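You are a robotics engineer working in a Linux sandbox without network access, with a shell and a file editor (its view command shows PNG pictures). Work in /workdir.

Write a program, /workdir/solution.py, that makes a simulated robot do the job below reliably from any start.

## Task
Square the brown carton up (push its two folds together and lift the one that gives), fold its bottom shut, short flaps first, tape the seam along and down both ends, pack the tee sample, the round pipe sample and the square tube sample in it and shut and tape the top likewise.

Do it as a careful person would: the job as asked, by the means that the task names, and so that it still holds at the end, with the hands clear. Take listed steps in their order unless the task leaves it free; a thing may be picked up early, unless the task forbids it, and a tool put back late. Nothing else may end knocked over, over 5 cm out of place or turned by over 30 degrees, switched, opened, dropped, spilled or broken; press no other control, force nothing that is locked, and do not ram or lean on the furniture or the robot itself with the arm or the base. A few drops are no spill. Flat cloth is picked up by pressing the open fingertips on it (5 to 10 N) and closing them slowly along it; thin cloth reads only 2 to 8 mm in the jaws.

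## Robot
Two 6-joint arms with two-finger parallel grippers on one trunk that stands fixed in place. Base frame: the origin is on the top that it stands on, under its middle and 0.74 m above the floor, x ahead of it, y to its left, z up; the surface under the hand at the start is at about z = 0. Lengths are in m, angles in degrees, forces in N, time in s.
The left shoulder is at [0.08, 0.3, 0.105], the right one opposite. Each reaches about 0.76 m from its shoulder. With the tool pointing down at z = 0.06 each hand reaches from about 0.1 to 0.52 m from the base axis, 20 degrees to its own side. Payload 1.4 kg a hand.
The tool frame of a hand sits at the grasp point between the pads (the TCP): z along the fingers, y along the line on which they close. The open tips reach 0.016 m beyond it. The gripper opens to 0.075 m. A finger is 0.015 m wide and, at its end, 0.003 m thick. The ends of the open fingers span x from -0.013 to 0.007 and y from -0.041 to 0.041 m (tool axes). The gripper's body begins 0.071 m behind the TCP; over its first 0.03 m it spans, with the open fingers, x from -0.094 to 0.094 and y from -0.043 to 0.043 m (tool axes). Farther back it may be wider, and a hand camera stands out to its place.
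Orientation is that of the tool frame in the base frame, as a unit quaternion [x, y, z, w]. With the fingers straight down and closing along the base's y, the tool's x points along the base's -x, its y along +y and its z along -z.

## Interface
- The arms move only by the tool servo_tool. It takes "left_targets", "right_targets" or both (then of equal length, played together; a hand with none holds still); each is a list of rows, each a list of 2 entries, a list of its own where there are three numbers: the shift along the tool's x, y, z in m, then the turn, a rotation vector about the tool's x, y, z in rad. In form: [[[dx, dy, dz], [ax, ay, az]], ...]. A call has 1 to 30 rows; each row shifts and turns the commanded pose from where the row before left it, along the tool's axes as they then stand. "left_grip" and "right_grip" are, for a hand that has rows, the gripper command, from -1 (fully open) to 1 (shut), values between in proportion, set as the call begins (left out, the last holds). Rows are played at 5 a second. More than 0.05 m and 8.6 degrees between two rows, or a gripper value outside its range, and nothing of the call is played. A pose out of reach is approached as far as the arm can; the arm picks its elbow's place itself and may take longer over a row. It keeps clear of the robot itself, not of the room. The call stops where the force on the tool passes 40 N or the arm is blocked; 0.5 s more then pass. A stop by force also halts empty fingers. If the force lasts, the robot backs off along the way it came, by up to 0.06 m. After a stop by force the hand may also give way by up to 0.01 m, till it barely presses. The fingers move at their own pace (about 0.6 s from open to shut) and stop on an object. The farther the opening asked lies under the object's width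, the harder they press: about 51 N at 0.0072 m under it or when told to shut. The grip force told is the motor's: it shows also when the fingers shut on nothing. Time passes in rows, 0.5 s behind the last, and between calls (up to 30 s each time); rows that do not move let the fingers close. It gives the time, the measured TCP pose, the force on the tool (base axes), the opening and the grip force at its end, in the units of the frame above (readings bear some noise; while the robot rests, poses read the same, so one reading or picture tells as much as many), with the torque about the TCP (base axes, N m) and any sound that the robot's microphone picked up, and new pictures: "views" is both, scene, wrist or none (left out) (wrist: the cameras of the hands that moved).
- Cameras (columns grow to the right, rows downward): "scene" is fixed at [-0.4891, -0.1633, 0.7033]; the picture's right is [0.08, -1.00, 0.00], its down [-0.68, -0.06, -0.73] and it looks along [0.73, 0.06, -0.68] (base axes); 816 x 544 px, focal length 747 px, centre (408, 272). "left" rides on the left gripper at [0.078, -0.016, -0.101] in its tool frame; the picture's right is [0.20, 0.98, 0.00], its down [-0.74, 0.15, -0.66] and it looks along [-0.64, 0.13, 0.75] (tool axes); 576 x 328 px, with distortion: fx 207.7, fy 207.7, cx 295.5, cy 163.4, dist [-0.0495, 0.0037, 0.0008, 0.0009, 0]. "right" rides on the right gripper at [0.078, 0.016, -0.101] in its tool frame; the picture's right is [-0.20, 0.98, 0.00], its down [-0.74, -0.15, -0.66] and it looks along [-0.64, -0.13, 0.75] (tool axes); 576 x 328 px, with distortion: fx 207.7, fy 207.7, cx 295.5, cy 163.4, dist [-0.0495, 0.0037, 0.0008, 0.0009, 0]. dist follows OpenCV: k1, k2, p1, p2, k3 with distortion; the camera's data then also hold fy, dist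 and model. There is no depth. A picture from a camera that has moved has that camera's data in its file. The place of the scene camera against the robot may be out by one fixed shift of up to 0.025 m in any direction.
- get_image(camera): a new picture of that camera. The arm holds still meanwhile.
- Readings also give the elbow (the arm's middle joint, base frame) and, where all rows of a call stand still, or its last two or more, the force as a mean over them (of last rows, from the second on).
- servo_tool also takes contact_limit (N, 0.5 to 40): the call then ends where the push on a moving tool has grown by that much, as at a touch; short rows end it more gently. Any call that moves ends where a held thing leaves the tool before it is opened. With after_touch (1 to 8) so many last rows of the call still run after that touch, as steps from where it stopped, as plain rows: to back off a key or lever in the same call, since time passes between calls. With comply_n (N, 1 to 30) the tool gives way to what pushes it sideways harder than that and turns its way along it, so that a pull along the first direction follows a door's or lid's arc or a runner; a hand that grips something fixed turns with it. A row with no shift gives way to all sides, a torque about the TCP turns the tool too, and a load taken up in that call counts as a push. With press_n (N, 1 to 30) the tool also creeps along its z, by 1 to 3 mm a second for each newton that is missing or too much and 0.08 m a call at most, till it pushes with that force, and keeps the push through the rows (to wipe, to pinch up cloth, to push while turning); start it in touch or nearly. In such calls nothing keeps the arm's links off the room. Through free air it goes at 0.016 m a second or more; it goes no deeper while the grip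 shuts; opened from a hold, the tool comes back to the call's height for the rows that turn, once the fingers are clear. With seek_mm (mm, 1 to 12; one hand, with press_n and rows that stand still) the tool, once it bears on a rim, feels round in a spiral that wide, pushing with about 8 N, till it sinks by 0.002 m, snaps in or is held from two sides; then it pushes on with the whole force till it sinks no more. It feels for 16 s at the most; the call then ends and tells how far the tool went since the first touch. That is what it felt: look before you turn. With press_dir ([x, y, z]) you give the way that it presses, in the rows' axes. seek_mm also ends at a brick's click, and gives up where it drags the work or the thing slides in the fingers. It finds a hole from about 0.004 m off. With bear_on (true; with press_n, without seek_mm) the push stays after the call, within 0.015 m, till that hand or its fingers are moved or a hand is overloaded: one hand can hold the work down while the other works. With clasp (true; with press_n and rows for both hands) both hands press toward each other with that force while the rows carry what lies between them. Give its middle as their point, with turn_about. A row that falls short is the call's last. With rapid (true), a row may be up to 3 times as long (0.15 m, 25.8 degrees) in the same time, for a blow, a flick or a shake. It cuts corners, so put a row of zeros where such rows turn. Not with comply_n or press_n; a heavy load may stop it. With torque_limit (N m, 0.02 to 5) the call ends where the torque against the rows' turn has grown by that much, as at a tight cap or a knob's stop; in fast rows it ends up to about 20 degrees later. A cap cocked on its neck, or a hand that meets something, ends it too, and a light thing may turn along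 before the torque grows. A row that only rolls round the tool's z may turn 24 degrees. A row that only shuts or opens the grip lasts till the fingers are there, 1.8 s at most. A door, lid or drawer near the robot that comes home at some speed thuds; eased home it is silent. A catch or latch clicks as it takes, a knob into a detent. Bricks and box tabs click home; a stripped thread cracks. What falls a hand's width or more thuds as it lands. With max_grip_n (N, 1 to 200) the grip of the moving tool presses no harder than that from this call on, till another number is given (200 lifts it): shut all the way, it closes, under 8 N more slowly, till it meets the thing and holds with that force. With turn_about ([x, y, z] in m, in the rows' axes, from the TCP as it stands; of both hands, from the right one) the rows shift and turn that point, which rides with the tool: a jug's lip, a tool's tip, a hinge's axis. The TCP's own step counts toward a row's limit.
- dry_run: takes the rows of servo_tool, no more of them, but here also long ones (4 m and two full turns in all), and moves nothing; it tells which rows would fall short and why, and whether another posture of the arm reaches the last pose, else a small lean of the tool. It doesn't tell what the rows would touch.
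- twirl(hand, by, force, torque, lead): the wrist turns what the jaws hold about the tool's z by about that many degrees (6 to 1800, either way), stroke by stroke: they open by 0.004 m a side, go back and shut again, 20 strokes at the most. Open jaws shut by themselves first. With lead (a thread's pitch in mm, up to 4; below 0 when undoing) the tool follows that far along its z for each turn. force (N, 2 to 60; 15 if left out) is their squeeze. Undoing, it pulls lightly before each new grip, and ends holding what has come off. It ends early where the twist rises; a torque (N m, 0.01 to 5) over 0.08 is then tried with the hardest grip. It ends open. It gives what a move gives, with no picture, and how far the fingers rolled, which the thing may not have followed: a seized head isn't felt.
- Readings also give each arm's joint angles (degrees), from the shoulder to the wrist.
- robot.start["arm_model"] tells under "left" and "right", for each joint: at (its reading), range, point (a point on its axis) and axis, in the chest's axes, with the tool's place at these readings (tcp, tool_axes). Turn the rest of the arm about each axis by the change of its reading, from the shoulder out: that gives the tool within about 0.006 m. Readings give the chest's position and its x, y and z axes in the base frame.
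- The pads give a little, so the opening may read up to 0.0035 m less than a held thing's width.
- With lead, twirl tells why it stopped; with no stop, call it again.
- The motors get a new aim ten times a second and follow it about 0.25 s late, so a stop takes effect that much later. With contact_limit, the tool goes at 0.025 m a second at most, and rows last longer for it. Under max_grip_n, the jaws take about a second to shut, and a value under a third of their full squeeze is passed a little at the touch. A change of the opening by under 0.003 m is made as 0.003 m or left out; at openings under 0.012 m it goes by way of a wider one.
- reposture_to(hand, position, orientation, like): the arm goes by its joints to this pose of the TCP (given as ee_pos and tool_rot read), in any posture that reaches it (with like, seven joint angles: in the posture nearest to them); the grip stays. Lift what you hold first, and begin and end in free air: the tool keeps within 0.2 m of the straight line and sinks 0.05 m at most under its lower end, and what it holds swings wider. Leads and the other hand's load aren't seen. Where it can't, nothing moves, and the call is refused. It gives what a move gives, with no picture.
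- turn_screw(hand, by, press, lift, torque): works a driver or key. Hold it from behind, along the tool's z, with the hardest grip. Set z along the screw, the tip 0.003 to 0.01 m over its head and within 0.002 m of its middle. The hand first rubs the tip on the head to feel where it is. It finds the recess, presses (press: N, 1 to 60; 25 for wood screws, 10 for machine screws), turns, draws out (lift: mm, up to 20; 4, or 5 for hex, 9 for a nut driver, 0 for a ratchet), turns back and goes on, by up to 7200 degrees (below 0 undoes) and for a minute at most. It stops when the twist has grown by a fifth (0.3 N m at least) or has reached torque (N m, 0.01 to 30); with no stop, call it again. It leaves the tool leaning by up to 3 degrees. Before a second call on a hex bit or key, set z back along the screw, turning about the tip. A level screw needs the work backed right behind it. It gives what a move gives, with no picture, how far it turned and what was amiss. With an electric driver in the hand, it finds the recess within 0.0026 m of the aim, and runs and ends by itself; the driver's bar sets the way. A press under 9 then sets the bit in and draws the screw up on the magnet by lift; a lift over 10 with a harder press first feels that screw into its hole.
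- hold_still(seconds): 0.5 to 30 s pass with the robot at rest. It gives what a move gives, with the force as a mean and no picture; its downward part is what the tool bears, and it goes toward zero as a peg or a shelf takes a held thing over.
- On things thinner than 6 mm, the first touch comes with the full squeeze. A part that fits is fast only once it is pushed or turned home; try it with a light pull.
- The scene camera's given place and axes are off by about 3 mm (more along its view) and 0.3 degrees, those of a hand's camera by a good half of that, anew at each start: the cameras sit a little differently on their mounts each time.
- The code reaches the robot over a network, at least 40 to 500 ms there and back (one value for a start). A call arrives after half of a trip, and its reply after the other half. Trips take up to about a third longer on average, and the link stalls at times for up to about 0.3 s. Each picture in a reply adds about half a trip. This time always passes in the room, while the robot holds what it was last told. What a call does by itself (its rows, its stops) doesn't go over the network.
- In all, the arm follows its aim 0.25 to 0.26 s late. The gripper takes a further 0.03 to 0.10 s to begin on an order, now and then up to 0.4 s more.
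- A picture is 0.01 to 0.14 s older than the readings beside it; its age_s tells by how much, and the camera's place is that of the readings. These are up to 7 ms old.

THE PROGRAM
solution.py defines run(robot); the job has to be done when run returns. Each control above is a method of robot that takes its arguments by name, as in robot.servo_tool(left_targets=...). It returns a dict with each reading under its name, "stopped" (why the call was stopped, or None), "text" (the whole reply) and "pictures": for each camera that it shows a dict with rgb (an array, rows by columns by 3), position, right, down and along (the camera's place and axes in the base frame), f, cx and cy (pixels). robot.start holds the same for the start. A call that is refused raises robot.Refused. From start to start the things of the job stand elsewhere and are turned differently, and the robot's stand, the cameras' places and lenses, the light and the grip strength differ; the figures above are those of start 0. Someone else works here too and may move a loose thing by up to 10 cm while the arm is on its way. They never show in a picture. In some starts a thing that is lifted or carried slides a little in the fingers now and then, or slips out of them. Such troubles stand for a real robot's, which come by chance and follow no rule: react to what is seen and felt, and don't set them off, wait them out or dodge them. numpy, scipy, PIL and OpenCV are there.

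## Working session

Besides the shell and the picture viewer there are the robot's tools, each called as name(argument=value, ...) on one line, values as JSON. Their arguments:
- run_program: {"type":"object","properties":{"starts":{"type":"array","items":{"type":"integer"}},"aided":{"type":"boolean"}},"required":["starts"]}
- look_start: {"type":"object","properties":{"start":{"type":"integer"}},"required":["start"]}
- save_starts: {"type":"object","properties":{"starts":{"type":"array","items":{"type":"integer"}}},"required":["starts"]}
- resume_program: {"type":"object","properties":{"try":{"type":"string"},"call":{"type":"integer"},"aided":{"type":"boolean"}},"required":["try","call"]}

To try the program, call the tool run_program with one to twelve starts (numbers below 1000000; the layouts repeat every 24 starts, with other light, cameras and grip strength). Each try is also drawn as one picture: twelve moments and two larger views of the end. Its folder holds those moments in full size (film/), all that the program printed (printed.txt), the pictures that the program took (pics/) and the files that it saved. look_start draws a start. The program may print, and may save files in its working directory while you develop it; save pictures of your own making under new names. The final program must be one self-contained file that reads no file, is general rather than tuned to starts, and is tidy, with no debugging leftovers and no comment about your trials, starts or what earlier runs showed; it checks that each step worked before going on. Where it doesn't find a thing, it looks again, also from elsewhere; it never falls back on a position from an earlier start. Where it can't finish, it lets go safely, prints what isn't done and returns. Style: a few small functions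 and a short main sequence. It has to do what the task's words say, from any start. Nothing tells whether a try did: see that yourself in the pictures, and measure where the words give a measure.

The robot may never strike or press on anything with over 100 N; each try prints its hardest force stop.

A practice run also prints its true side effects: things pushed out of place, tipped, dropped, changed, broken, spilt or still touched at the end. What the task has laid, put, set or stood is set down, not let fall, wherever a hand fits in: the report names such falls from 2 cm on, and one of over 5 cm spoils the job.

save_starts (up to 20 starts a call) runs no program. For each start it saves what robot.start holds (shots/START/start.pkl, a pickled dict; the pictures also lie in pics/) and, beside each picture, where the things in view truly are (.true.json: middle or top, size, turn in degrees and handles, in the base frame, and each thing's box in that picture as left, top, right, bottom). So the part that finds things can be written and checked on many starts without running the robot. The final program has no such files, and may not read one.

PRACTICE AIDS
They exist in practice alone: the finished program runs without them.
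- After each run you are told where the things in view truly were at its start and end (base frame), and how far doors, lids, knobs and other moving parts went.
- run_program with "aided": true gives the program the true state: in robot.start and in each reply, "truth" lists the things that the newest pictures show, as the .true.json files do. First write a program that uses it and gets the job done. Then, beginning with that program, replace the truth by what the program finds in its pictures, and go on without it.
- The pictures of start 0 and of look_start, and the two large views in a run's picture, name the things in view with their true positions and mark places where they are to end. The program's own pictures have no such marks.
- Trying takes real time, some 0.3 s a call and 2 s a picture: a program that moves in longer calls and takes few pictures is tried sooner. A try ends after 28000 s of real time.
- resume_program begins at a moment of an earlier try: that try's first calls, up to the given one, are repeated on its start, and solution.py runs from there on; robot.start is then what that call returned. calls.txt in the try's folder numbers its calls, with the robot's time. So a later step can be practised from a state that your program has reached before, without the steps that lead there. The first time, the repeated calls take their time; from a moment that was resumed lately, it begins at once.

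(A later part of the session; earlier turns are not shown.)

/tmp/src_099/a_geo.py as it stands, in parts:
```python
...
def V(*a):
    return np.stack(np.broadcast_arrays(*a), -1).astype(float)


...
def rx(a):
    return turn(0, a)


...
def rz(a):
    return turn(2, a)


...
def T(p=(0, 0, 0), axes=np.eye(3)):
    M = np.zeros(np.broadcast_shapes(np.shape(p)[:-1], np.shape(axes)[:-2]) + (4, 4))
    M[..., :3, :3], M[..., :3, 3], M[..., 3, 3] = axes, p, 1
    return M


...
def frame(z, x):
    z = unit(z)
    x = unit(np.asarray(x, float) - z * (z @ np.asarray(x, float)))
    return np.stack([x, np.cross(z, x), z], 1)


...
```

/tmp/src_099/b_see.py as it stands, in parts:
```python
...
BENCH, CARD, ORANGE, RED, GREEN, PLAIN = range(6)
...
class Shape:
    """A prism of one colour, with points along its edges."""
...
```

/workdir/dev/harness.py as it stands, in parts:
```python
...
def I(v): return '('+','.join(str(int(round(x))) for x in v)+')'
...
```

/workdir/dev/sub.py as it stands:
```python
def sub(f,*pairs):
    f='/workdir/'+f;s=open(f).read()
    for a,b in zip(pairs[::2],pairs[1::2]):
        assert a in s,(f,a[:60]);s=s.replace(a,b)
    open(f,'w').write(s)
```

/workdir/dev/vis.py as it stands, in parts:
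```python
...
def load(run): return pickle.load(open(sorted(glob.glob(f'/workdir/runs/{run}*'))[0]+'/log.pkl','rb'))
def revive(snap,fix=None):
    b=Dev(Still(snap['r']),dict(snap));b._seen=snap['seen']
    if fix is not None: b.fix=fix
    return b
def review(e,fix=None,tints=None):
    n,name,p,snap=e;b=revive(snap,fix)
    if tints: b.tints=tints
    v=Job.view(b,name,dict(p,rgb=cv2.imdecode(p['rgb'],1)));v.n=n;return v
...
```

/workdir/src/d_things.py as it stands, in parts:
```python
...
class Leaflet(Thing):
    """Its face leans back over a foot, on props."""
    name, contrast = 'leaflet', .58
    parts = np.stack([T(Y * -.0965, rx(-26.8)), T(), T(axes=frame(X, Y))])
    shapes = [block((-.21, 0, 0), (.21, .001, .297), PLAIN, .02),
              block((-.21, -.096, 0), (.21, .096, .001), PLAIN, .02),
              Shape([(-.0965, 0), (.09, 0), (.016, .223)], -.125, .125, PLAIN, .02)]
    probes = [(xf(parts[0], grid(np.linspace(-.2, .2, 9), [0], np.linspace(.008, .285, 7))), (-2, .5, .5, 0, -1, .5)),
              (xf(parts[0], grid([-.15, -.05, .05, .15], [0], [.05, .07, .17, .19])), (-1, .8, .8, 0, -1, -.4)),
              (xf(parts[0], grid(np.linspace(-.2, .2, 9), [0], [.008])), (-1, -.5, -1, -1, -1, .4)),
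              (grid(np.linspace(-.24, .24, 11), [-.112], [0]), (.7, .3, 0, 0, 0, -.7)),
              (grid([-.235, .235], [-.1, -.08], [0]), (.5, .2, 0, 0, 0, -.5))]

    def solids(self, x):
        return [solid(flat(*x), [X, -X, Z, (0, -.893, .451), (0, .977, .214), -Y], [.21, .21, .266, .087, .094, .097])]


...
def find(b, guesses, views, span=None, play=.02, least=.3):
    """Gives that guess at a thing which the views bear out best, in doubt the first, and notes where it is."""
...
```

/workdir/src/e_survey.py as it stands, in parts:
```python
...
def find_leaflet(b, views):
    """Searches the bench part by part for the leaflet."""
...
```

```bash
cd /workdir && cat dev/lfv.py; cat dev/lib.py; cat src/c_bot.py
```

```text
# lfv.py RUN:n ... the three views before call n with the leaflet at its true place
exec(open('/workdir/dev/vis.py').read())
ims=[]
for a in sys.argv[1:]:
    run,n=a.split(':');n=int(n);lg=load(run);es=[e for e in lg['views'] if n-2<=e[0]<=n];b=revive(es[-1][3]);vs=[review(e,b.fix) for e in es]
    t=[e['seen']['leaflet'] for e in lg['log'] if e['n']<=n and 'leaflet' in e['seen']][-1];b.leaflet.x=V(*t['centre'][:2],t['yaw'])
    sh,x,fix,_=locate(b,b.leaflet,vs,b.leaflet.x,.02);print(a,round(sh,2),I((x-b.leaflet.x)*MM));b.leaflet.x=x
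    for v in vs:
        im=draw(v,[b.leaflet]);ims.append(cv2.resize(im,(576,384)) if v.name=='scene' else im)
tile(ims,3,scale=.85)
import sys,json,os,glob,pickle,time
for f in sorted(glob.glob('/workdir/src/[a-y]_*.py')): exec(open(f).read())
np.set_printoptions(precision=4,suppress=True,linewidth=200)
def I(v): return '('+','.join(str(int(round(x))) for x in v)+')'
def start(s): return pickle.load(open(f'/workdir/shots/{s}/start.pkl','rb'))
def things(s,c): return {t['name']:t for t in json.load(open(f'/workdir/shots/{s}/pics/000_{c}.true.json'))['things']}
def truth(s): return {**things(s,'scene'),**things(s,'left'),**things(s,'right')}
def loadpic(path):
    p={k:(np.array(v) if isinstance(v,list) else v) for k,v in json.load(open(path[:-4]+'.json')).items()}
    p['rgb']=cv2.imread(path)[:,:,::-1].copy();return p
def tile(ims,n,path='/workdir/viz/a.png',scale=1):
    h=max(i.shape[0] for i in ims);w=max(i.shape[1] for i in ims)
    ims=[cv2.copyMakeBorder(i,0,h-i.shape[0],0,w-i.shape[1],0) for i in ims]
    while len(ims)%n: ims.append(ims[0]*0)
    o=np.vstack([np.hstack(ims[i:i+n]) for i in range(0,len(ims),n)])
    if scale!=1:o=cv2.resize(o,None,fx=scale,fy=scale,interpolation=cv2.INTER_AREA if scale<1 else cv2.INTER_CUBIC)
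    cv2.imwrite(path,o)
LAY=[s for s in range(24) if s!=21]
def campose(p): return T(p['position'],Rotation.from_matrix(np.stack([p['right'],p['down'],p['along']],1)).as_matrix())
def proj(pic,K,P):
    P=xf(inv(K),P);x=P[...,0]/P[...,2];y=P[...,1]/P[...,2]
    if 'dist' in pic:
        k1,k2,p1,p2,k3=pic['dist'];r=x*x+y*y;f=1+k1*r+k2*r*r+k3*r**3
        x,y=x*f+2*p1*x*y+p2*(r+2*x*x),y*f+p1*(r+2*y*y)+2*p2*x*y
    return np.stack([pic['f']*x+pic['cx'],pic.get('fy',pic['f'])*y+pic['cy']],-1)


# ---------------------------------------------------------------- moving

NOTHING = np.zeros((0, 4))


def jaws(gap):
    return 1 - gap / .0375


class Bot:
    """Moves the two soft arms, allowing for their friction, their misreadings and the forces that they are to exert."""

    def __init__(self, robot):
        self.robot, self.now = robot, robot.start
        BASE.update(BUILT)
        self.fix, self.tints, ties = 0 * DOUBT, {}, np.diag(DOUBT)
        for h in BASE:                                   # the misreadings cancel where the hands begin
            i = SLOT[h]
            ties[i + 6:i + 9, i:i + 6] = -jacobian(h, self.read_joints(h))[:3] * rad(DOUBT[i:i + 6])
        self.doubt = self.prior = ties @ ties.T
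        self.sent = {h: self.reading(h) for h in BASE}   # as commanded
        self.goal = {h: self.pose(h) for h in BASE}      # as meant
        self.side = {h: np.zeros(6) for h in BASE}       # which way each joint went last
        self.bias = {h: np.zeros((2, 6)) for h in BASE}  # corrections to each joint's aim, and to its slack
        self.push = {h: [] for h in BASE}                # (force, its point in the tool frame)
        self.most = dict.fromkeys(BASE, 40.)             # the hardest push that an arm does not balk at
        self.borne = {h: [] for h in BASE}               # likewise, for the weight of what the hand holds
        self.load = dict.fromkeys(BASE, NOTHING)         # balls that fill what the hand holds
        self.solids = {}

    def call(self, control, **args):
        try:
            reply = getattr(self.robot, control)(**args)
        except self.robot.Refused as why:
            raise Trouble(f'refused: {why}')
        if control not in ('get_image', 'dry_run'):
            self.now = reply
        return reply

    def reading(self, h):
        return T(self.now[h + '_ee_pos'], Rotation.from_quat(self.now[h + '_tool_rot']).as_matrix())

    def offsets(self, h):
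        return self.fix[SLOT[h]:][:6]

    def read_joints(self, h):
        return ik(h, shift(self.reading(h), BASE[h] - BUILT[h]))[0]

    def joints(self, h):
        return self.read_joints(h) + self.offsets(h)

    def pose(self, h):
        return fk(h, self.joints(h))

    def gap(self, h):
        return self.now[h + '_finger_gap']

    def heard(self, sound):
        return sound in (self.now.get('heard') or '')

    def view(self, name, picture):
        view = View(name, picture, *((self.reading(name), self.read_joints(name)) if name in BASE else ()))
        view.pose = view.camera(self.fix)
        balls = [[(*p, r + .006) for p in np.linspace(a, b, 16)] for a, b, r in stand().values()]
        balls.append([(-.2, 0, .64, .09)])
        for h in BASE:
            P, r, _, _ = self.balls(h, self.joints(h))
            balls.append(np.c_[P, r + .012][np.r_[9:len(r) - 11, -9:0] if h == name else slice(None)])
        view.mask(np.vstack(balls), self.gap(name) if name in BASE else 0)
        known = self.tints.get(name, (.1, self.tints.get('scene', (0, 1))[1]))
        self.tints[name] = max(known, view.white_balance(), key=lambda tint: tint[0])
        view.sort(self.tints[name][1])
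        return view

    def look(self, *cameras):
        return [self.view(c, self.call('get_image', camera=c)['pictures'][c]) for c in cameras or SLOT]

    def align(self, views):
        for view in views:
            view.pose = view.camera(self.fix)

    def correct(self, fix, doubt):
        """Takes over a better guess at the misreadings."""
        for h in BASE:
            q = ik(h, self.goal[h])[0] + fix[SLOT[h]:][:6] - self.offsets(h)
            BASE[h] = BUILT[h] + fix[SLOT[h] + 6:][:3]
            self.goal[h] = fk(h, q)
        self.fix, self.doubt = fix, doubt + np.diag(DOUBT ** 2) * .001

    def leads(self, h, path):
        """Joint angles along the path, and how far beyond them to aim against friction and for the hand's push."""
        joints, margin = ik(h, [self.goal[h]] + path)
        if margin[1:].min() < -2:
            raise Blocked(f'the {h} hand cannot reach there')
        sides = [self.side[h]]
        for step in np.diff(joints, axis=0):
            sides.append(np.clip(sides[-1] + step / .2, -1, 1))
        self.side[h], q, (bias, more) = sides[-1], joints[1:], self.bias[h]
        pushes = [(force / max(1, norm(force) / self.most[h]), at) for force, at in self.push[h]] + self.borne[h]
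        return q, (slack(q) + more) * sides[1:] + bias + sum(lead(h, q, *push) for push in pushes)

    def rows(self, aims):
        """The arguments that take the hands through these poses."""
        return {h + '_targets': [[D[:3, 3].tolist(), rotvec(D[:3, :3]).tolist()]
                                 for D in inv([self.sent[h], *poses[:-1]]) @ poses] for h, poses in aims.items()}

    def aims(self, paths):
        """What to command for the paths, leading them by less where the robot would not allow it."""
        def led(share):
            return {h: shift(fk(h, np.clip(q + ahead * share - self.offsets(h), LO[h], HI[h])), BUILT[h] - BASE[h])
                    for h, (q, ahead) in plan.items()}

        plan = {h: self.leads(h, path) for h, path in paths.items()}
        roomy = min(self.own_room(h, q + ahead).min() for h, (q, ahead) in plan.items()) > .015
        for share in (1, .85, .7, .5, .3):
            some = {h: poses[::-1 - len(poses) // 30][::-1] for h, poses in led(share + .05).items()}
            if roomy or 'short by' not in self.call('dry_run', **self.rows(some))['text']:
                return led(share)
        raise Blocked('the arms would meet the robot')

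    def play(self, paths, grips=()):
        """Plays a list of poses for one hand or both."""
        n = max(map(len, paths.values()))
        aims = self.aims({h: list(p) + [p[-1]] * (n - len(p)) for h, p in paths.items()})
        poses = {h: [self.sent[h]] for h in paths}
        for i in range(n):
            k = max(len(line(poses[h][-1], aims[h][i], .048, 8.3)) for h in paths)
            for h, done in poses.items():
                done += [lerp(done[-1], aims[h][i], (j + 1) / k) for j in range(k)]
        self.goal.update({h: path[-1] for h, path in paths.items()})
        for i in range(1, len(poses[h]), 30):
            part = {h: poses[h][i:i + 30] for h in paths}
            reply = self.call('servo_tool', **self.rows(part), **{h + '_grip': g for h, g in dict(grips).items()})
            self.sent.update({h: part[h][-1] for h in paths})
            if reply['stopped'] or 'approached as far' in reply['text']:
                sagged = 'blocked' in reply['text'] and any(self.borne[h] and not self.push[h] for h in paths)
                for h in BASE if reply['stopped'] else paths:
                    self.resume(h, reply)
                raise Trouble(reply['stopped']) if reply['stopped'] and not sagged else Short('a hand fell short')

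    def resume(self, h, reply):
        """Starts afresh from where the hand was when a call ended early. A stop halts both hands."""
        self.now = reply
        self.relax(h)
        self.sent[h], self.goal[h] = self.reading(h), self.pose(h)
        self.call('reposture_to', hand=h, position=self.now[h + '_ee_pos'], orientation=self.now[h + '_tool_rot'])

    def move(self, h, goal, step=.03, wait=0, grip=None):
        self.play({h: line(self.goal[h], goal, step) + [goal] * wait}, {} if grip is None else {h: grip})

    def moves(self, goals, step=.03):
        self.play({h: line(self.goal[h], goal, step) for h, goal in goals.items()})

    def nudge(self, h, d, step=.03):
        self.move(h, shift(self.goal[h], d), step)

    def hold(self, rows=3):
        """Both hands stay, with whatever push they have been given."""
        self.play({h: [self.goal[h]] * rows for h in BASE})

    def grip(self, h, value):
        with suppress(Short):
            self.move(h, self.goal[h], wait=3, grip=value)

    def press(self, h, force, at=END):
        self.push[h] = [(force, at)]
        self.move(h, self.goal[h], wait=2)

    def bear(self, h, force):
        """Builds the push up bit by bit. Where the arm balks at that, it is spared the full force from then on."""
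        before = self.push[h][0][0]
        for push in np.linspace(before, force, int(norm(force - before) / 2) + 2)[1:]:
            self.push[h] = [(push, END)]
            try:
                self.move(h, self.goal[h], wait=1)
            except Trouble:
                self.most[h] = max(13, min(self.most[h], norm(push)) - 2)
                raise

    def lag(self, h):
        return ik(h, self.goal[h])[0] - self.joints(h)

    def settle(self, *hands):
        """Takes out what is left between the goals and the readings."""
        for _ in range(3):
            hands = [h for h in hands if (V(*dist(self.pose(h), self.goal[h])) > (.0012, 1)).any()]
            for h in hands:
                lag = self.lag(h) * (abs(self.lag(h)) > .12)
                self.bias[h] += .4 * lag * (np.ones(6), self.side[h])
                self.side[h] = np.where(lag, np.sign(lag), self.side[h])
            if hands:
                self.play({h: [self.goal[h]] for h in hands})

    def follow(self, paths, within=.005, tries=4):
        """Plays the paths against some load, and pushes on till these hands have got to their ends."""
        rest = {h: [self.goal[h]] for h in BASE if self.push[h]}
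        for _ in range(tries):
            self.play({**rest, **paths})
            for h in paths:
                self.bias[h][0] = np.clip(self.bias[h][0] + .7 * self.lag(h), -BIAS, BIAS)
            if all(dist(self.pose(h), self.goal[h])[0] < within for h in paths):
                return True
            paths = {h: [self.goal[h]] for h in paths}
        return False

    def relax(self, *hands):
        for h in hands:
            self.push[h], self.bias[h] = [], np.zeros((2, 6))

    def touch(self, h, goal, early=.008, far=.02):
        """Creeps to the goal and on until something holds the hand back; gives the pose there."""
        way = unit(goal[:3, 3] - self.goal[h][:3, 3])
        self.move(h, shift(goal, -way * early), .008)
        least = np.inf
        for _ in range(int((early + far) / .004) + 1):
            lag = (self.goal[h] - self.pose(h))[:3, 3] @ way
            least = min(least, lag)
            if lag - least > .005:
                break
            self.nudge(h, way * .004, .002)
        return self.pose(h)

    def balls(self, h, q, gap=None):
        return arm_balls(h, q, np.vstack([hand_balls(h, self.gap(h) if gap is None else gap), self.load[h]]))

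    def obstacles(self, skip=()):
        return [part for name, parts in self.solids.items() if name not in skip for part in parts]

    def apart(self, h, q, others, gap=None):
        """How far the arm stays from the other one at any of these poses of its hand."""
        P, r, _, _ = self.balls(h, q, gap)
        Q, t, _, _ = self.balls(OTHER[h], ik(OTHER[h], others)[0], gap)
        return (norm(P[..., None, None, :] - Q, axis=-1) - r[:, None, None] - t).min((-1, -2, -3)) - .015

    def own_room(self, h, q, gap=None, alone=False):
        """How far the arm stays from the robot itself, both truly and by the robot's own reckoning."""
        P, r, s, e = self.balls(h, q, gap)
        read = self.balls(h, q - self.offsets(h), gap)[0] + BUILT[h] - BASE[h]
        fixed = {**off_stand(P, r), 'read': np.minimum(*map(off_stand(read, r).get, ('foot', 'pole')))}
        own = np.minimum(fixed.pop(h), to_segment(P, s, e) - .039 - r)[..., :-11]
        gaps = [g.min(-1) for g in fixed.values()] + [own.min(-1) - .005]
        return np.min(gaps if alone else gaps + [self.apart(h, q, [self.goal[OTHER[h]]], gap)], 0)

    def room(self, h, q, skip=(), gap=None, more=(), tips=0):
        """How much room the arm has all round; tips is added to that of the fingertips and under what they hold."""
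        P, r, _, _ = self.balls(h, q, gap)
        r[:2] -= tips
        things = outside(P, r, self.obstacles(skip) + list(more))
        r[9:-11] -= 2 * tips
        return np.min([self.own_room(h, q, gap, 'arm' in skip), things, (P[..., 2] - r).min(-1) + .008], 0)

    def fit(self, h, poses, skip=(), gap=0, more=(), force=None):
        """How well the arm fits at all of these tool poses, also while it exerts the force: above 0 where it does."""
        q, margin = ik(h, np.stack(np.broadcast_arrays(*poses), -3))
        gaps = [(margin - 3) / 400, self.room(h, q, skip, gap, more, .03)]
        if force is not None:
            q = q + lead(h, q, force[..., None, :])
            gaps += [self.own_room(h, q, gap, True) + .01, (np.minimum(q - LO[h], HI[h] - q).min(-1) + 3) / 400]
        return np.min(gaps, 0).min(-1)

    def route(self, h, a, z, gap):
        """Joint angles to pass on a free way from a to z."""
        ends = [(self.room(h, q, gap=gap), q[2], fk(h, q)[:3, 3]) for q in (a, z)]

        def free(u, v, need, bent=40):
            q = np.linspace(u, v, 30)
            M, _, _, _, c = chain(h, q)
            for room, elbow, p in ends:
                away = norm(M[..., :3, 3] - p, axis=-1)
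                need, bent = np.minimum(need, room - .003 + .2 * away), np.minimum(bent, elbow - 2 + 50 * away)
            outward = ((c - BASE[h]) * rz(q[..., 0])[..., 0]).sum(-1)
            return ((self.room(h, q, gap=gap) > need) & (outward > .048) & (q[..., 2] > bent)).all(0)

        if free(a, z, .03):
            return [z]
        rng, weight = np.random.default_rng(0), V(1.5, 1.5, 1, .6, .5, .4)
        for need, spread in ((.035, .8), (.03, 1.3), (.022, 1), (.015, 1.5), (.008, 1), (.002, .6)):
            via = a + (z - a) * rng.choice([0, .3, .5, .7, 1], (1500, 1))
            via += (rng.normal(size=via.shape) * 22 + V(0, -12, -6, 0, 0, 0)) * spread * rng.uniform(.2, 1, (1500, 1))
            via = np.clip(via, LO[h] + 8, HI[h] - 8)
            via = via[self.room(h, via, gap=gap) > need][:250]
            first, last = via[free(via * 0 + a, via, need)], via[free(via, via * 0 + z, need)]
            u, v = np.repeat(first, len(last), 0), np.tile(last, (len(first), 1))
            cost = sum(norm(d * weight, axis=-1) for d in (u - a, v - u, z - v))
            for batch in np.array_split(np.argsort(cost)[:600], 6) if len(cost) > 5 else ():
                good = batch[free(u[batch], v[batch], need)]
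                if len(good):
                    return [u[good[0]], v[good[0]], z]
        raise Blocked(f'no free way for the {h} hand')

    def back_off(self, h):
        """Moves the hand a little in the way that gives it most room."""
        ways = grid(*[(-1, 0, 1)] * 3)
        poses = shift(self.goal[h], ways / norm(ways, axis=1).clip(1)[:, None] * V(.008, .016, .03)[:, None, None])
        q, margin = ik(h, poses)
        room = np.minimum(self.room(h, q), np.where(margin < min(3, margin[0, 13] - .5), -1, 1))
        self.move(h, poses[-1, (room.sum(0) + .002 * ways[:, 2]).argmax()], .012)

    def travel(self, h, goal, gap=None):
        """Goes to the goal by a way that keeps clear of everything known. Where it falls short, it sets out anew."""
        for _ in range(2):
            with suppress(Short):
                return self.set_out(h, goal, gap)
            if self.borne[h] and (V(*dist(self.goal[h], goal)) < (.025, 8)).all():      # there, but sagging
                return
            with suppress(Short):
                self.back_off(h)
        self.set_out(h, goal, gap)

    def set_out(self, h, goal, gap):
        z, margin = ik(h, goal)
        if margin < 0:
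            raise Blocked(f'the {h} hand cannot reach there')
        for _ in range(2):
            if self.room(h, ik(h, self.goal[h])[0]) < 0 and dist(self.goal[h], goal)[0] > .03:
                self.back_off(h)
        way = [ik(h, self.goal[h])[0]]
        way += self.route(h, way[0], z, gap)
        self.bias[h] *= 0
        pace = 1 / (1 + sum(norm(force) for force, _ in self.borne[h]) / 4)
        path = [M for u, v in zip(way, way[1:]) for M in joint_line(h, u, v, pace)] + [goal]
        if gap is None or abs(gap - self.gap(h)) < .003:
            return self.play({h: path})
        self.play({h: path[:3]})
        self.play({h: path[2:]}, {h: jaws(gap)})

    def peer(self, h, target, way, distance=.3, roll=0):
        """Brings the hand's camera to look at the target, about along the way."""
        k = .016 if h == R else -.016

        def pose(head, pitch, roll, d, aside):
            A = pointing(head, pitch, roll)
            ray = (A @ rx(aside)) @ unit((-.39, -k * 8, .91))
            return T(target - ray * d[..., None] - A @ V(.078, k, -.101), A), ray

        def room(*x):
            M, ray = pose(*x)
            q = ik(h, M)[0]
            gaps = [self.fit(h, [M], gap=None), self.apart(h, q, [self.goal[OTHER[h]]]) - .03,
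                    np.minimum(q[:, 2] - 35, 150 - q[:, 2]) / 400]
            return np.min(gaps, 0).clip(max=.04) + .07 * (ray @ unit(way) - 1)

        head = deg(np.arctan2(*(target - BASE[h])[1::-1]))
        x = choose(room, (head, 60, roll, distance, 0), (120, 70, 120, .08, 32), .04)
        self.travel(h, pose(*x)[0], None if len(self.load[h]) else 0)
```

```bash
cd /workdir && python3 - <<'E'
exec(open('dev/sub.py').read())
sub('src/d_things.py','''    """Its face leans back over a foot, on props."""
    name, contrast = 'leaflet', .58
    parts = np.stack([T(Y * -.0965, rx(-26.8)), T(), T(axes=frame(X, Y))])
''','''    """Its face leans back over a foot."""
    name, contrast, parts = 'leaflet', .58, T([(0, -.0965, 0), (0, 0, 0)], rx(V(-26.8, 0)))
''','''PLAIN, .02),
              Shape([(-.0965, 0), (.09, 0), (.016, .223)], -.125, .125, PLAIN, .02)]''','''PLAIN, .02)]''')
E
cat dev/vis.py; ls runs | tail -50 | tr '\n' ' '
cat > /tmp/lq.py <<'E'
exec(open('/workdir/dev/vis.py').read())
k=int(sys.argv[1])
R_=[d.split('/')[-1] for d in sorted(glob.glob('/workdir/runs/09[238]_*'))][k::2]
for run in R_:
    lg=load(run);es=lg['views'][:6]
    if len(es)<6 or es[0][0]>3: continue
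    t=[e['seen']['leaflet'] for e in lg['log'] if 'leaflet' in e['seen']][0];xt=V(*t['centre'][:2],t['yaw']);o=[]
    for d in (0,.1,-.1,None):
        b=revive(lg['views'][6][3]);vs=[review(e,b.fix) for e in es];t0=time.time()
        if d is None: find_leaflet(b,vs)
        else:
            b.leaflet.x=xt+np.r_[rz(xt[2])[:2,0]*d,0];find(b,[b.leaflet],vs,(.1,.1,20),.03)
        o.append(f'{I((b.leaflet.x-xt)*(1000,1000,1))}{b.leaflet.share:.2f} {time.time()-t0:.0f}s')
    print(run,*o,flush=True)
E
(OMP_NUM_THREADS=1 python3 /tmp/lq.py 0 > /tmp/l0.txt 2>&1 & OMP_NUM_THREADS=1 python3 /tmp/lq.py 1 > /tmp/l1.txt 2>&1; wait); cat /tmp/l0.txt /tmp/l1.txt
```

```text
exec(open('/workdir/dev/lib.py').read())
exec(open('/workdir/dev/harness.py').read())
class Still:
    def __init__(s,r): s.start=r
def load(run): return pickle.load(open(sorted(glob.glob(f'/workdir/runs/{run}*'))[0]+'/log.pkl','rb'))
def revive(snap,fix=None):
    b=Dev(Still(snap['r']),dict(snap));b._seen=snap['seen']
    if fix is not None: b.fix=fix
    return b
def review(e,fix=None,tints=None):
    n,name,p,snap=e;b=revive(snap,fix)
    if tints: b.tints=tints
    v=Job.view(b,name,dict(p,rgb=cv2.imdecode(p['rgb'],1)));v.n=n;return v
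PAL=np.uint8([(200,100,0),(60,120,170),(0,160,255),(0,0,255),(0,255,0),(220,220,220)])
def draw(v,things,zoom=1,crop=False):
    im=np.uint8(255*np.clip(v.rgb[:,:,::-1]/255,0,1)**.8).copy();im[v.robot<9]=im[v.robot<9]*.7
    im=cv2.resize(im,None,fx=zoom,fy=zoom,interpolation=cv2.INTER_CUBIC)
    for t in things:
        keep,mine,uv,out=outline(v,t.shapes,t.poses(t.x))
        if len(keep):
            off,ok=borders(v,uv,out,mine,4)
            for p,o,k in zip(uv,off,ok): cv2.circle(im,tuple(np.int32(((p+.5)*zoom-.5)*8)),10,(0,255,0) if k and abs(o)<2 else (0,0,255),-1,16,3)
    if crop: t=things[0];c=v.pixels(marks(t.shapes,t.poses(t.x)).mean(0))*zoom;im=cv2.getRectSubPix(im,crop,(int(c[0]),int(c[1])))
    cv2.putText(im,f'{v.n}{v.name[0]}',(3,16),0,.6,(0,255,255),2);return im
091_start1 091_start10 091_start12 091_start13 091_start16 091_start19 091_start2 091_start22 091_start23 091_start3 091_start6 091_start9 092_start0 092_start1 092_start13 092_start14 092_start17 092_start19 092_start20 092_start23 092_start28 092_start3 092_start7 092_start9 093_start25 093_start26 093_start31 093_start33 093_start34 093_start35 093_start37 093_start38 093_start43 093_start44 093_start47 093_start52 097_start31 097_start38 098_start26 098_start27 098_start29 098_start31 098_start32 098_start36 098_start40 098_start41 098_start43 098_start44 098_start47 098_start70 #14 find leaflet 6v 0.54 (406,42,-44)  err (2,2)(0)
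#14 find leaflet 6v 0.54 (407,42,-44)  err (3,2)(0)
#14 find leaflet 6v 0.52 (411,41,-44)  err (7,1)(0)
#14 find leaflet 6v 0.52 (410,41,-44)  err (6,1)(0)
092_start0 (2,2,0)0.54 0s (3,2,0)0.54 1s (7,1,0)0.52 1s (6,1,0)0.52 7s
#14 find leaflet 6v 0.54 (391,37,-32)  err (-1,1)(0)
#14 find leaflet 6v 0.54 (391,37,-32)  err (-1,1)(0)
#14 find leaflet 6v 0.54 (391,37,-32)  err (-1,1)(0)
#14 find leaflet 6v 0.54 (391,37,-32)  err (-1,1)(0)
092_start13 (-1,1,0)0.54 0s (-1,1,0)0.54 1s (-1,1,0)0.54 1s (-1,1,0)0.54 7s
#15 find leaflet 6v 0.55 (474,77,-49)  err (-1,0)(0)
#15 find leaflet 6v 0.55 (474,78,-49)  err (-1,1)(0)
#15 find leaflet 6v 0.55 (474,77,-49)  err (-1,0)(0)
#15 find leaflet 6v 0.55 (474,78,-49)  err (-1,1)(0)
092_start17 (-1,0,0)0.55 0s (-1,1,0)0.55 1s (-1,0,0)0.55 1s (-1,1,0)0.55 7s
#14 find leaflet 6v 0.60 (361,43,-30)  err (3,0)(0)
#14 find leaflet 6v 0.41 (438,-3,-30)  err (80,-46)(0)
#14 find leaflet 6v 0.41 (262,101,-31)  err (-96,58)(-1)
#14 find leaflet 6v 0.61 (361,43,-30)  err (3,0)(0)
092_start20 (3,0,0)0.60 0s (80,-46,0)0.41 0s (-96,58,-1)0.41 0s (3,0,0)0.61 7s
#14 find leaflet 6v 0.71 (406,43,-45)  err (2,1)(-1)
#14 find leaflet 6v 0.71 (406,43,-45)  err (2,1)(-1)
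#14 find leaflet 6v 0.71 (406,43,-45)  err (2,1)(-1)
#14 find leaflet 6v 0.71 (406,43,-45)  err (2,1)(-1)
092_start28 (2,1,-1)0.71 0s (2,1,-1)0.71 1s (2,1,-1)0.71 1s (2,1,-1)0.71 7s
#14 find leaflet 6v 0.59 (408,40,-45)  err (4,-1)(-1)
#14 find leaflet 6v 0.57 (409,40,-45)  err (5,-1)(-1)
#14 find leaflet 6v 0.57 (409,40,-45)  err (5,-1)(-1)
#14 find leaflet 6v 0.57 (408,40,-45)  err (4,-1)(-1)
092_start7 (4,-1,-1)0.59 0s (5,-1,-1)0.57 1s (5,-1,-1)0.57 1s (4,-1,-1)0.57 6s
#14 find leaflet 6v 0.54 (500,-39,-54)  err (1,3)(0)
#14 find leaflet 6v 0.54 (501,-39,-54)  err (2,3)(0)
#14 find leaflet 6v 0.54 (501,-40,-54)  err (2,2)(0)
#14 find leaflet 6v 0.54 (500,-39,-54)  err (1,3)(0)
093_start25 (1,3,0)0.54 0s (2,3,0)0.54 1s (2,2,0)0.54 1s (1,3,0)0.54 7s
#14 find leaflet 6v 0.57 (407,41,-45)  err (2,0)(0)
#14 find leaflet 6v 0.57 (407,41,-45)  err (2,0)(0)
#14 find leaflet 6v 0.43 (335,113,-45)  err (-70,72)(0)
#14 find leaflet 6v 0.57 (407,41,-45)  err (2,0)(0)
093_start31 (2,0,0)0.57 0s (2,0,0)0.57 1s (-70,72,0)0.43 0s (2,0,0)0.57 7s
#14 find leaflet 6v 0.57 (472,-239,-94)  err (-1,-2)(0)
#14 find leaflet 6v 0.57 (472,-239,-94)  err (-1,-2)(0)
#14 find leaflet 6v 0.57 (472,-239,-94)  err (-1,-2)(0)
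#14 find leaflet 6v 0.57 (472,-239,-94)  err (-1,-2)(0)
093_start34 (-1,-2,0)0.57 0s (-1,-2,0)0.57 1s (-1,-2,0)0.57 1s (-1,-2,0)0.57 7s
#14 find leaflet 6v 0.64 (390,37,-32)  err (-2,1)(0)
#14 find leaflet 6v 0.64 (390,37,-32)  err (-2,1)(0)
#14 find leaflet 6v 0.64 (390,37,-32)  err (-2,1)(0)
#14 find leaflet 6v 0.64 (390,37,-32)  err (-2,1)(0)
093_start37 (-2,1,0)0.64 0s (-2,1,0)0.64 1s (-2,1,0)0.64 1s (-2,1,0)0.64 7s
#14 find leaflet 6v 0.56 (356,-46,-47)  err (0,0)(0)
#14 find leaflet 6v 0.56 (356,-46,-47)  err (0,0)(0)
#14 find leaflet 6v 0.55 (356,-47,-47)  err (0,-1)(0)
#14 find leaflet 6v 0.55 (356,-46,-47)  err (0,0)(0)
093_start43 (0,0,0)0.56 0s (0,0,0)0.56 1s (0,-1,0)0.55 1s (0,0,0)0.55 7s
#14 find leaflet 6v 0.47 (331,6,-58)  err (82,197)(-19)
#14 find leaflet 6v 0.40 (261,-144,-50)  err (12,47)(-11)
#14 NOT FOUND leaflet 6v
#14 find leaflet 6v 0.37 (570,243,-46)  err (321,434)(-7)
093_start47 (1,-2,0)0.47 0s (-69,-152,8)0.40 1s (-53,85,0)0.22 1s (240,235,12)0.37 7s
#14 find leaflet 6v 0.65 (360,51,-34)  err (4,1)(-1)
#14 find leaflet 6v 0.65 (360,51,-34)  err (4,1)(-1)
#14 find leaflet 6v 0.65 (360,51,-34)  err (4,1)(-1)
#14 find leaflet 6v 0.65 (360,51,-34)  err (4,1)(-1)
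098_start26 (4,1,-1)0.65 0s (4,1,-1)0.65 1s (4,1,-1)0.65 1s (4,1,-1)0.65 7s
#14 find leaflet 6v 0.63 (410,42,-45)  err (4,1)(0)
#14 find leaflet 6v 0.42 (479,-25,-45)  err (73,-66)(0)
#14 find leaflet 6v 0.63 (412,42,-45)  err (6,1)(0)
#14 find leaflet 6v 0.63 (411,42,-45)  err (5,1)(0)
098_start29 (4,1,0)0.63 0s (73,-66,0)0.42 0s (6,1,0)0.63 1s (5,1,0)0.63 7s
#14 find leaflet 6v 0.61 (409,37,-44)  err (3,2)(0)
#14 find leaflet 6v 0.63 (409,37,-44)  err (3,2)(0)
#14 find leaflet 6v 0.61 (413,36,-45)  err (7,1)(-1)
#14 find leaflet 6v 0.62 (409,37,-45)  err (3,2)(-1)
098_start32 (4,-3,1)0.61 0s (4,-3,1)0.63 1s (8,-4,0)0.61 1s (4,-3,0)0.62 7s
#14 find leaflet 6v 0.55 (407,-13,-40)  err (1,9)(1)
#14 find leaflet 6v 0.55 (407,-13,-40)  err (1,9)(1)
#14 find leaflet 6v 0.51 (324,57,-41)  err (-82,79)(0)
#14 find leaflet 6v 0.55 (407,-13,-40)  err (1,9)(1)
098_start40 (1,9,1)0.55 0s (1,9,1)0.55 1s (-82,79,0)0.51 0s (1,9,1)0.55 7s
#14 find leaflet 6v 0.59 (357,-46,-47)  err (1,0)(0)
#14 find leaflet 6v 0.59 (358,-46,-47)  err (2,0)(0)
#14 find leaflet 6v 0.59 (358,-46,-47)  err (2,0)(0)
#14 find leaflet 6v 0.59 (357,-46,-47)  err (1,0)(0)
098_start43 (1,0,0)0.59 0s (2,0,0)0.59 1s (2,0,0)0.59 1s (1,0,0)0.59 7s
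#14 find leaflet 6v 0.63 (330,6,-58)  err (3,-2)(-1)
#14 find leaflet 6v 0.63 (330,6,-58)  err (3,-2)(-1)
#14 find leaflet 6v 0.42 (268,103,-58)  err (-59,95)(-1)
#14 find leaflet 6v 0.62 (330,6,-58)  err (3,-2)(-1)
098_start47 (0,-2,0)0.63 0s (0,-2,0)0.63 1s (-62,95,0)0.42 0s (0,-2,0)0.62 7s
#14 find leaflet 6v 0.66 (499,-38,-54)  err (0,4)(0)
#14 find leaflet 6v 0.67 (499,-38,-54)  err (0,4)(0)
#14 find leaflet 6v 0.44 (439,44,-54)  err (-60,86)(0)
#14 find leaflet 6v 0.66 (499,-38,-54)  err (0,4)(0)
092_start1 (0,4,0)0.66 0s (0,4,0)0.67 1s (-60,86,0)0.44 0s (0,4,0)0.66 7s
#14 find leaflet 6v 0.56 (443,-40,-60)  err (3,0)(1)
#14 find leaflet 6v 0.56 (443,-40,-60)  err (3,0)(1)
#14 find leaflet 6v 0.56 (443,-40,-60)  err (3,0)(1)
#14 find leaflet 6v 0.56 (443,-40,-60)  err (3,0)(1)
092_start14 (3,0,1)0.56 0s (3,0,1)0.56 1s (3,0,1)0.56 1s (3,0,1)0.56 7s
#14 find leaflet 6v 0.68 (357,-46,-47)  err (1,0)(0)
#14 find leaflet 6v 0.68 (357,-46,-47)  err (1,0)(0)
#14 find leaflet 6v 0.67 (357,-46,-47)  err (1,0)(0)
#14 find leaflet 6v 0.67 (357,-46,-47)  err (1,0)(0)
092_start19 (1,0,0)0.68 0s (1,0,0)0.68 1s (1,0,0)0.67 1s (1,0,0)0.67 7s
#14 find leaflet 6v 0.66 (329,7,-58)  err (2,-1)(-1)
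#14 find leaflet 6v 0.66 (329,7,-58)  err (2,-1)(-1)
#14 find leaflet 6v 0.66 (329,7,-58)  err (2,-1)(-1)
#14 find leaflet 6v 0.66 (329,7,-58)  err (2,-1)(-1)
092_start23 (-1,-1,0)0.66 0s (-1,-1,0)0.66 1s (-1,-1,0)0.66 1s (-1,-1,0)0.66 7s
#14 find leaflet 6v 0.71 (404,44,-45)  err (0,0)(0)
#14 find leaflet 6v 0.71 (404,43,-45)  err (0,-1)(0)
#14 find leaflet 6v 0.71 (404,44,-45)  err (0,0)(0)
#14 find leaflet 6v 0.71 (404,44,-45)  err (0,0)(0)
092_start3 (0,0,0)0.71 0s (0,-1,0)0.71 1s (0,0,0)0.71 1s (0,0,0)0.71 6s
#14 find leaflet 6v 0.57 (422,33,-34)  err (0,-1)(0)
#14 find leaflet 6v 0.57 (423,33,-34)  err (1,-1)(0)
#14 find leaflet 6v 0.57 (423,33,-34)  err (1,-1)(0)
#14 find leaflet 6v 0.57 (422,33,-34)  err (0,-1)(0)
092_start9 (0,-1,1)0.57 0s (1,-1,1)0.57 1s (1,-1,1)0.57 1s (0,-1,1)0.57 6s
#14 find leaflet 6v 0.68 (361,50,-34)  err (5,0)(-1)
#14 find leaflet 6v 0.42 (437,0,-34)  err (81,-50)(-1)
#14 find leaflet 6v 0.42 (267,113,-34)  err (-89,63)(-1)
#14 find leaflet 6v 0.68 (361,50,-34)  err (5,0)(-1)
093_start26 (5,0,-1)0.68 0s (81,-50,-1)0.42 0s (-89,63,-1)0.42 0s (5,0,-1)0.68 7s
#14 find leaflet 6v 0.60 (422,32,-34)  err (0,-2)(1)
#14 find leaflet 6v 0.60 (422,32,-34)  err (0,-2)(1)
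#14 find leaflet 6v 0.60 (422,32,-34)  err (0,-2)(1)
#14 find leaflet 6v 0.60 (422,32,-34)  err (0,-2)(1)
093_start33 (0,-2,1)0.60 0s (0,-2,1)0.60 1s (0,-2,1)0.60 1s (0,-2,1)0.60 7s
#14 find leaflet 6v 0.46 (482,-250,-97)  err (3,9)(0)
#14 find leaflet 6v 0.46 (482,-250,-97)  err (3,9)(0)
#14 find leaflet 6v 0.46 (482,-250,-97)  err (3,9)(0)
#14 find leaflet 6v 0.46 (482,-250,-97)  err (3,9)(0)
093_start35 (3,9,0)0.46 0s (3,9,0)0.46 1s (3,9,0)0.46 1s (3,9,0)0.46 7s
#14 find leaflet 6v 0.66 (441,-40,-61)  err (1,0)(0)
#14 find leaflet 6v 0.66 (442,-40,-61)  err (2,0)(0)
#14 find leaflet 6v 0.66 (442,-40,-61)  err (2,0)(0)
#14 find leaflet 6v 0.66 (442,-40,-61)  err (2,0)(0)
093_start38 (1,0,0)0.66 0s (2,0,0)0.66 1s (2,0,0)0.66 1s (2,0,0)0.66 7s
#14 find leaflet 6v 0.63 (361,44,-31)  err (3,1)(-1)
#14 find leaflet 6v 0.63 (361,44,-31)  err (3,1)(-1)
#14 find leaflet 6v 0.63 (361,44,-31)  err (3,1)(-1)
#14 find leaflet 6v 0.63 (361,44,-31)  err (3,1)(-1)
093_start44 (3,1,-1)0.63 0s (3,1,-1)0.63 1s (3,1,-1)0.63 1s (3,1,-1)0.63 7s
#14 find leaflet 6v 0.35 (404,42,-44)  err (0,0)(1)
#14 find leaflet 6v 0.34 (404,43,-45)  err (0,1)(0)
#14 find leaflet 6v 0.35 (404,42,-44)  err (0,0)(1)
#14 find leaflet 6v 0.35 (404,43,-44)  err (0,1)(1)
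093_start52 (0,0,1)0.35 1s (0,1,0)0.34 1s (0,0,1)0.35 1s (0,1,1)0.35 7s
#14 find leaflet 6v 0.56 (405,44,-45)  err (2,0)(0)
#14 find leaflet 6v 0.57 (404,44,-45)  err (1,0)(0)
#14 find leaflet 6v 0.56 (405,44,-45)  err (2,0)(0)
#14 find leaflet 6v 0.56 (405,44,-45)  err (2,0)(0)
098_start27 (2,0,0)0.56 0s (1,0,0)0.57 1s (2,0,0)0.56 1s (2,0,0)0.56 7s
#14 find leaflet 6v 0.56 (408,41,-45)  err (3,0)(0)
#14 find leaflet 6v 0.53 (410,41,-45)  err (5,0)(0)
#14 find leaflet 6v 0.54 (409,41,-45)  err (4,0)(0)
#14 find leaflet 6v 0.54 (409,41,-45)  err (4,0)(0)
098_start31 (3,0,0)0.56 0s (5,0,0)0.53 1s (4,0,0)0.54 1s (4,0,0)0.54 7s
#14 find leaflet 6v 0.58 (466,17,-43)  err (1,0)(0)
#14 find leaflet 6v 0.58 (466,17,-43)  err (1,0)(0)
#14 find leaflet 6v 0.58 (466,17,-43)  err (1,0)(0)
#14 find leaflet 6v 0.58 (466,17,-43)  err (1,0)(0)
098_start36 (0,0,0)0.58 0s (0,0,0)0.58 1s (0,0,0)0.58 1s (0,0,0)0.58 7s
#15 find leaflet 6v 0.50 (472,79,-48)  err (-2,1)(0)
#15 find leaflet 6v 0.50 (472,79,-48)  err (-2,1)(0)
#15 find leaflet 6v 0.50 (472,79,-48)  err (-2,1)(0)
#15 find leaflet 6v 0.50 (471,79,-48)  err (-3,1)(0)
098_start41 (-2,1,0)0.50 0s (-2,1,0)0.50 1s (-2,1,0)0.50 1s (-3,1,0)0.50 7s
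#14 find leaflet 6v 0.63 (361,44,-31)  err (3,1)(-1)
#14 find leaflet 6v 0.64 (361,44,-31)  err (3,1)(-1)
#14 find leaflet 6v 0.63 (361,44,-31)  err (3,1)(-1)
#14 find leaflet 6v 0.64 (361,44,-31)  err (3,1)(-1)
098_start44 (3,1,-1)0.63 0s (3,1,-1)0.64 1s (3,1,-1)0.63 1s (3,1,-1)0.64 7s
#14 find leaflet 6v 0.52 (483,-98,-105)  err (3,-4)(1)
#14 find leaflet 6v 0.52 (483,-98,-105)  err (3,-4)(1)
#14 find leaflet 6v 0.52 (483,-98,-105)  err (3,-4)(1)
#14 find leaflet 6v 0.52 (483,-98,-105)  err (3,-4)(1)
098_start70 (3,-4,1)0.52 0s (3,-4,1)0.52 1s (3,-4,1)0.52 1s (3,-4,1)0.52 7s
```

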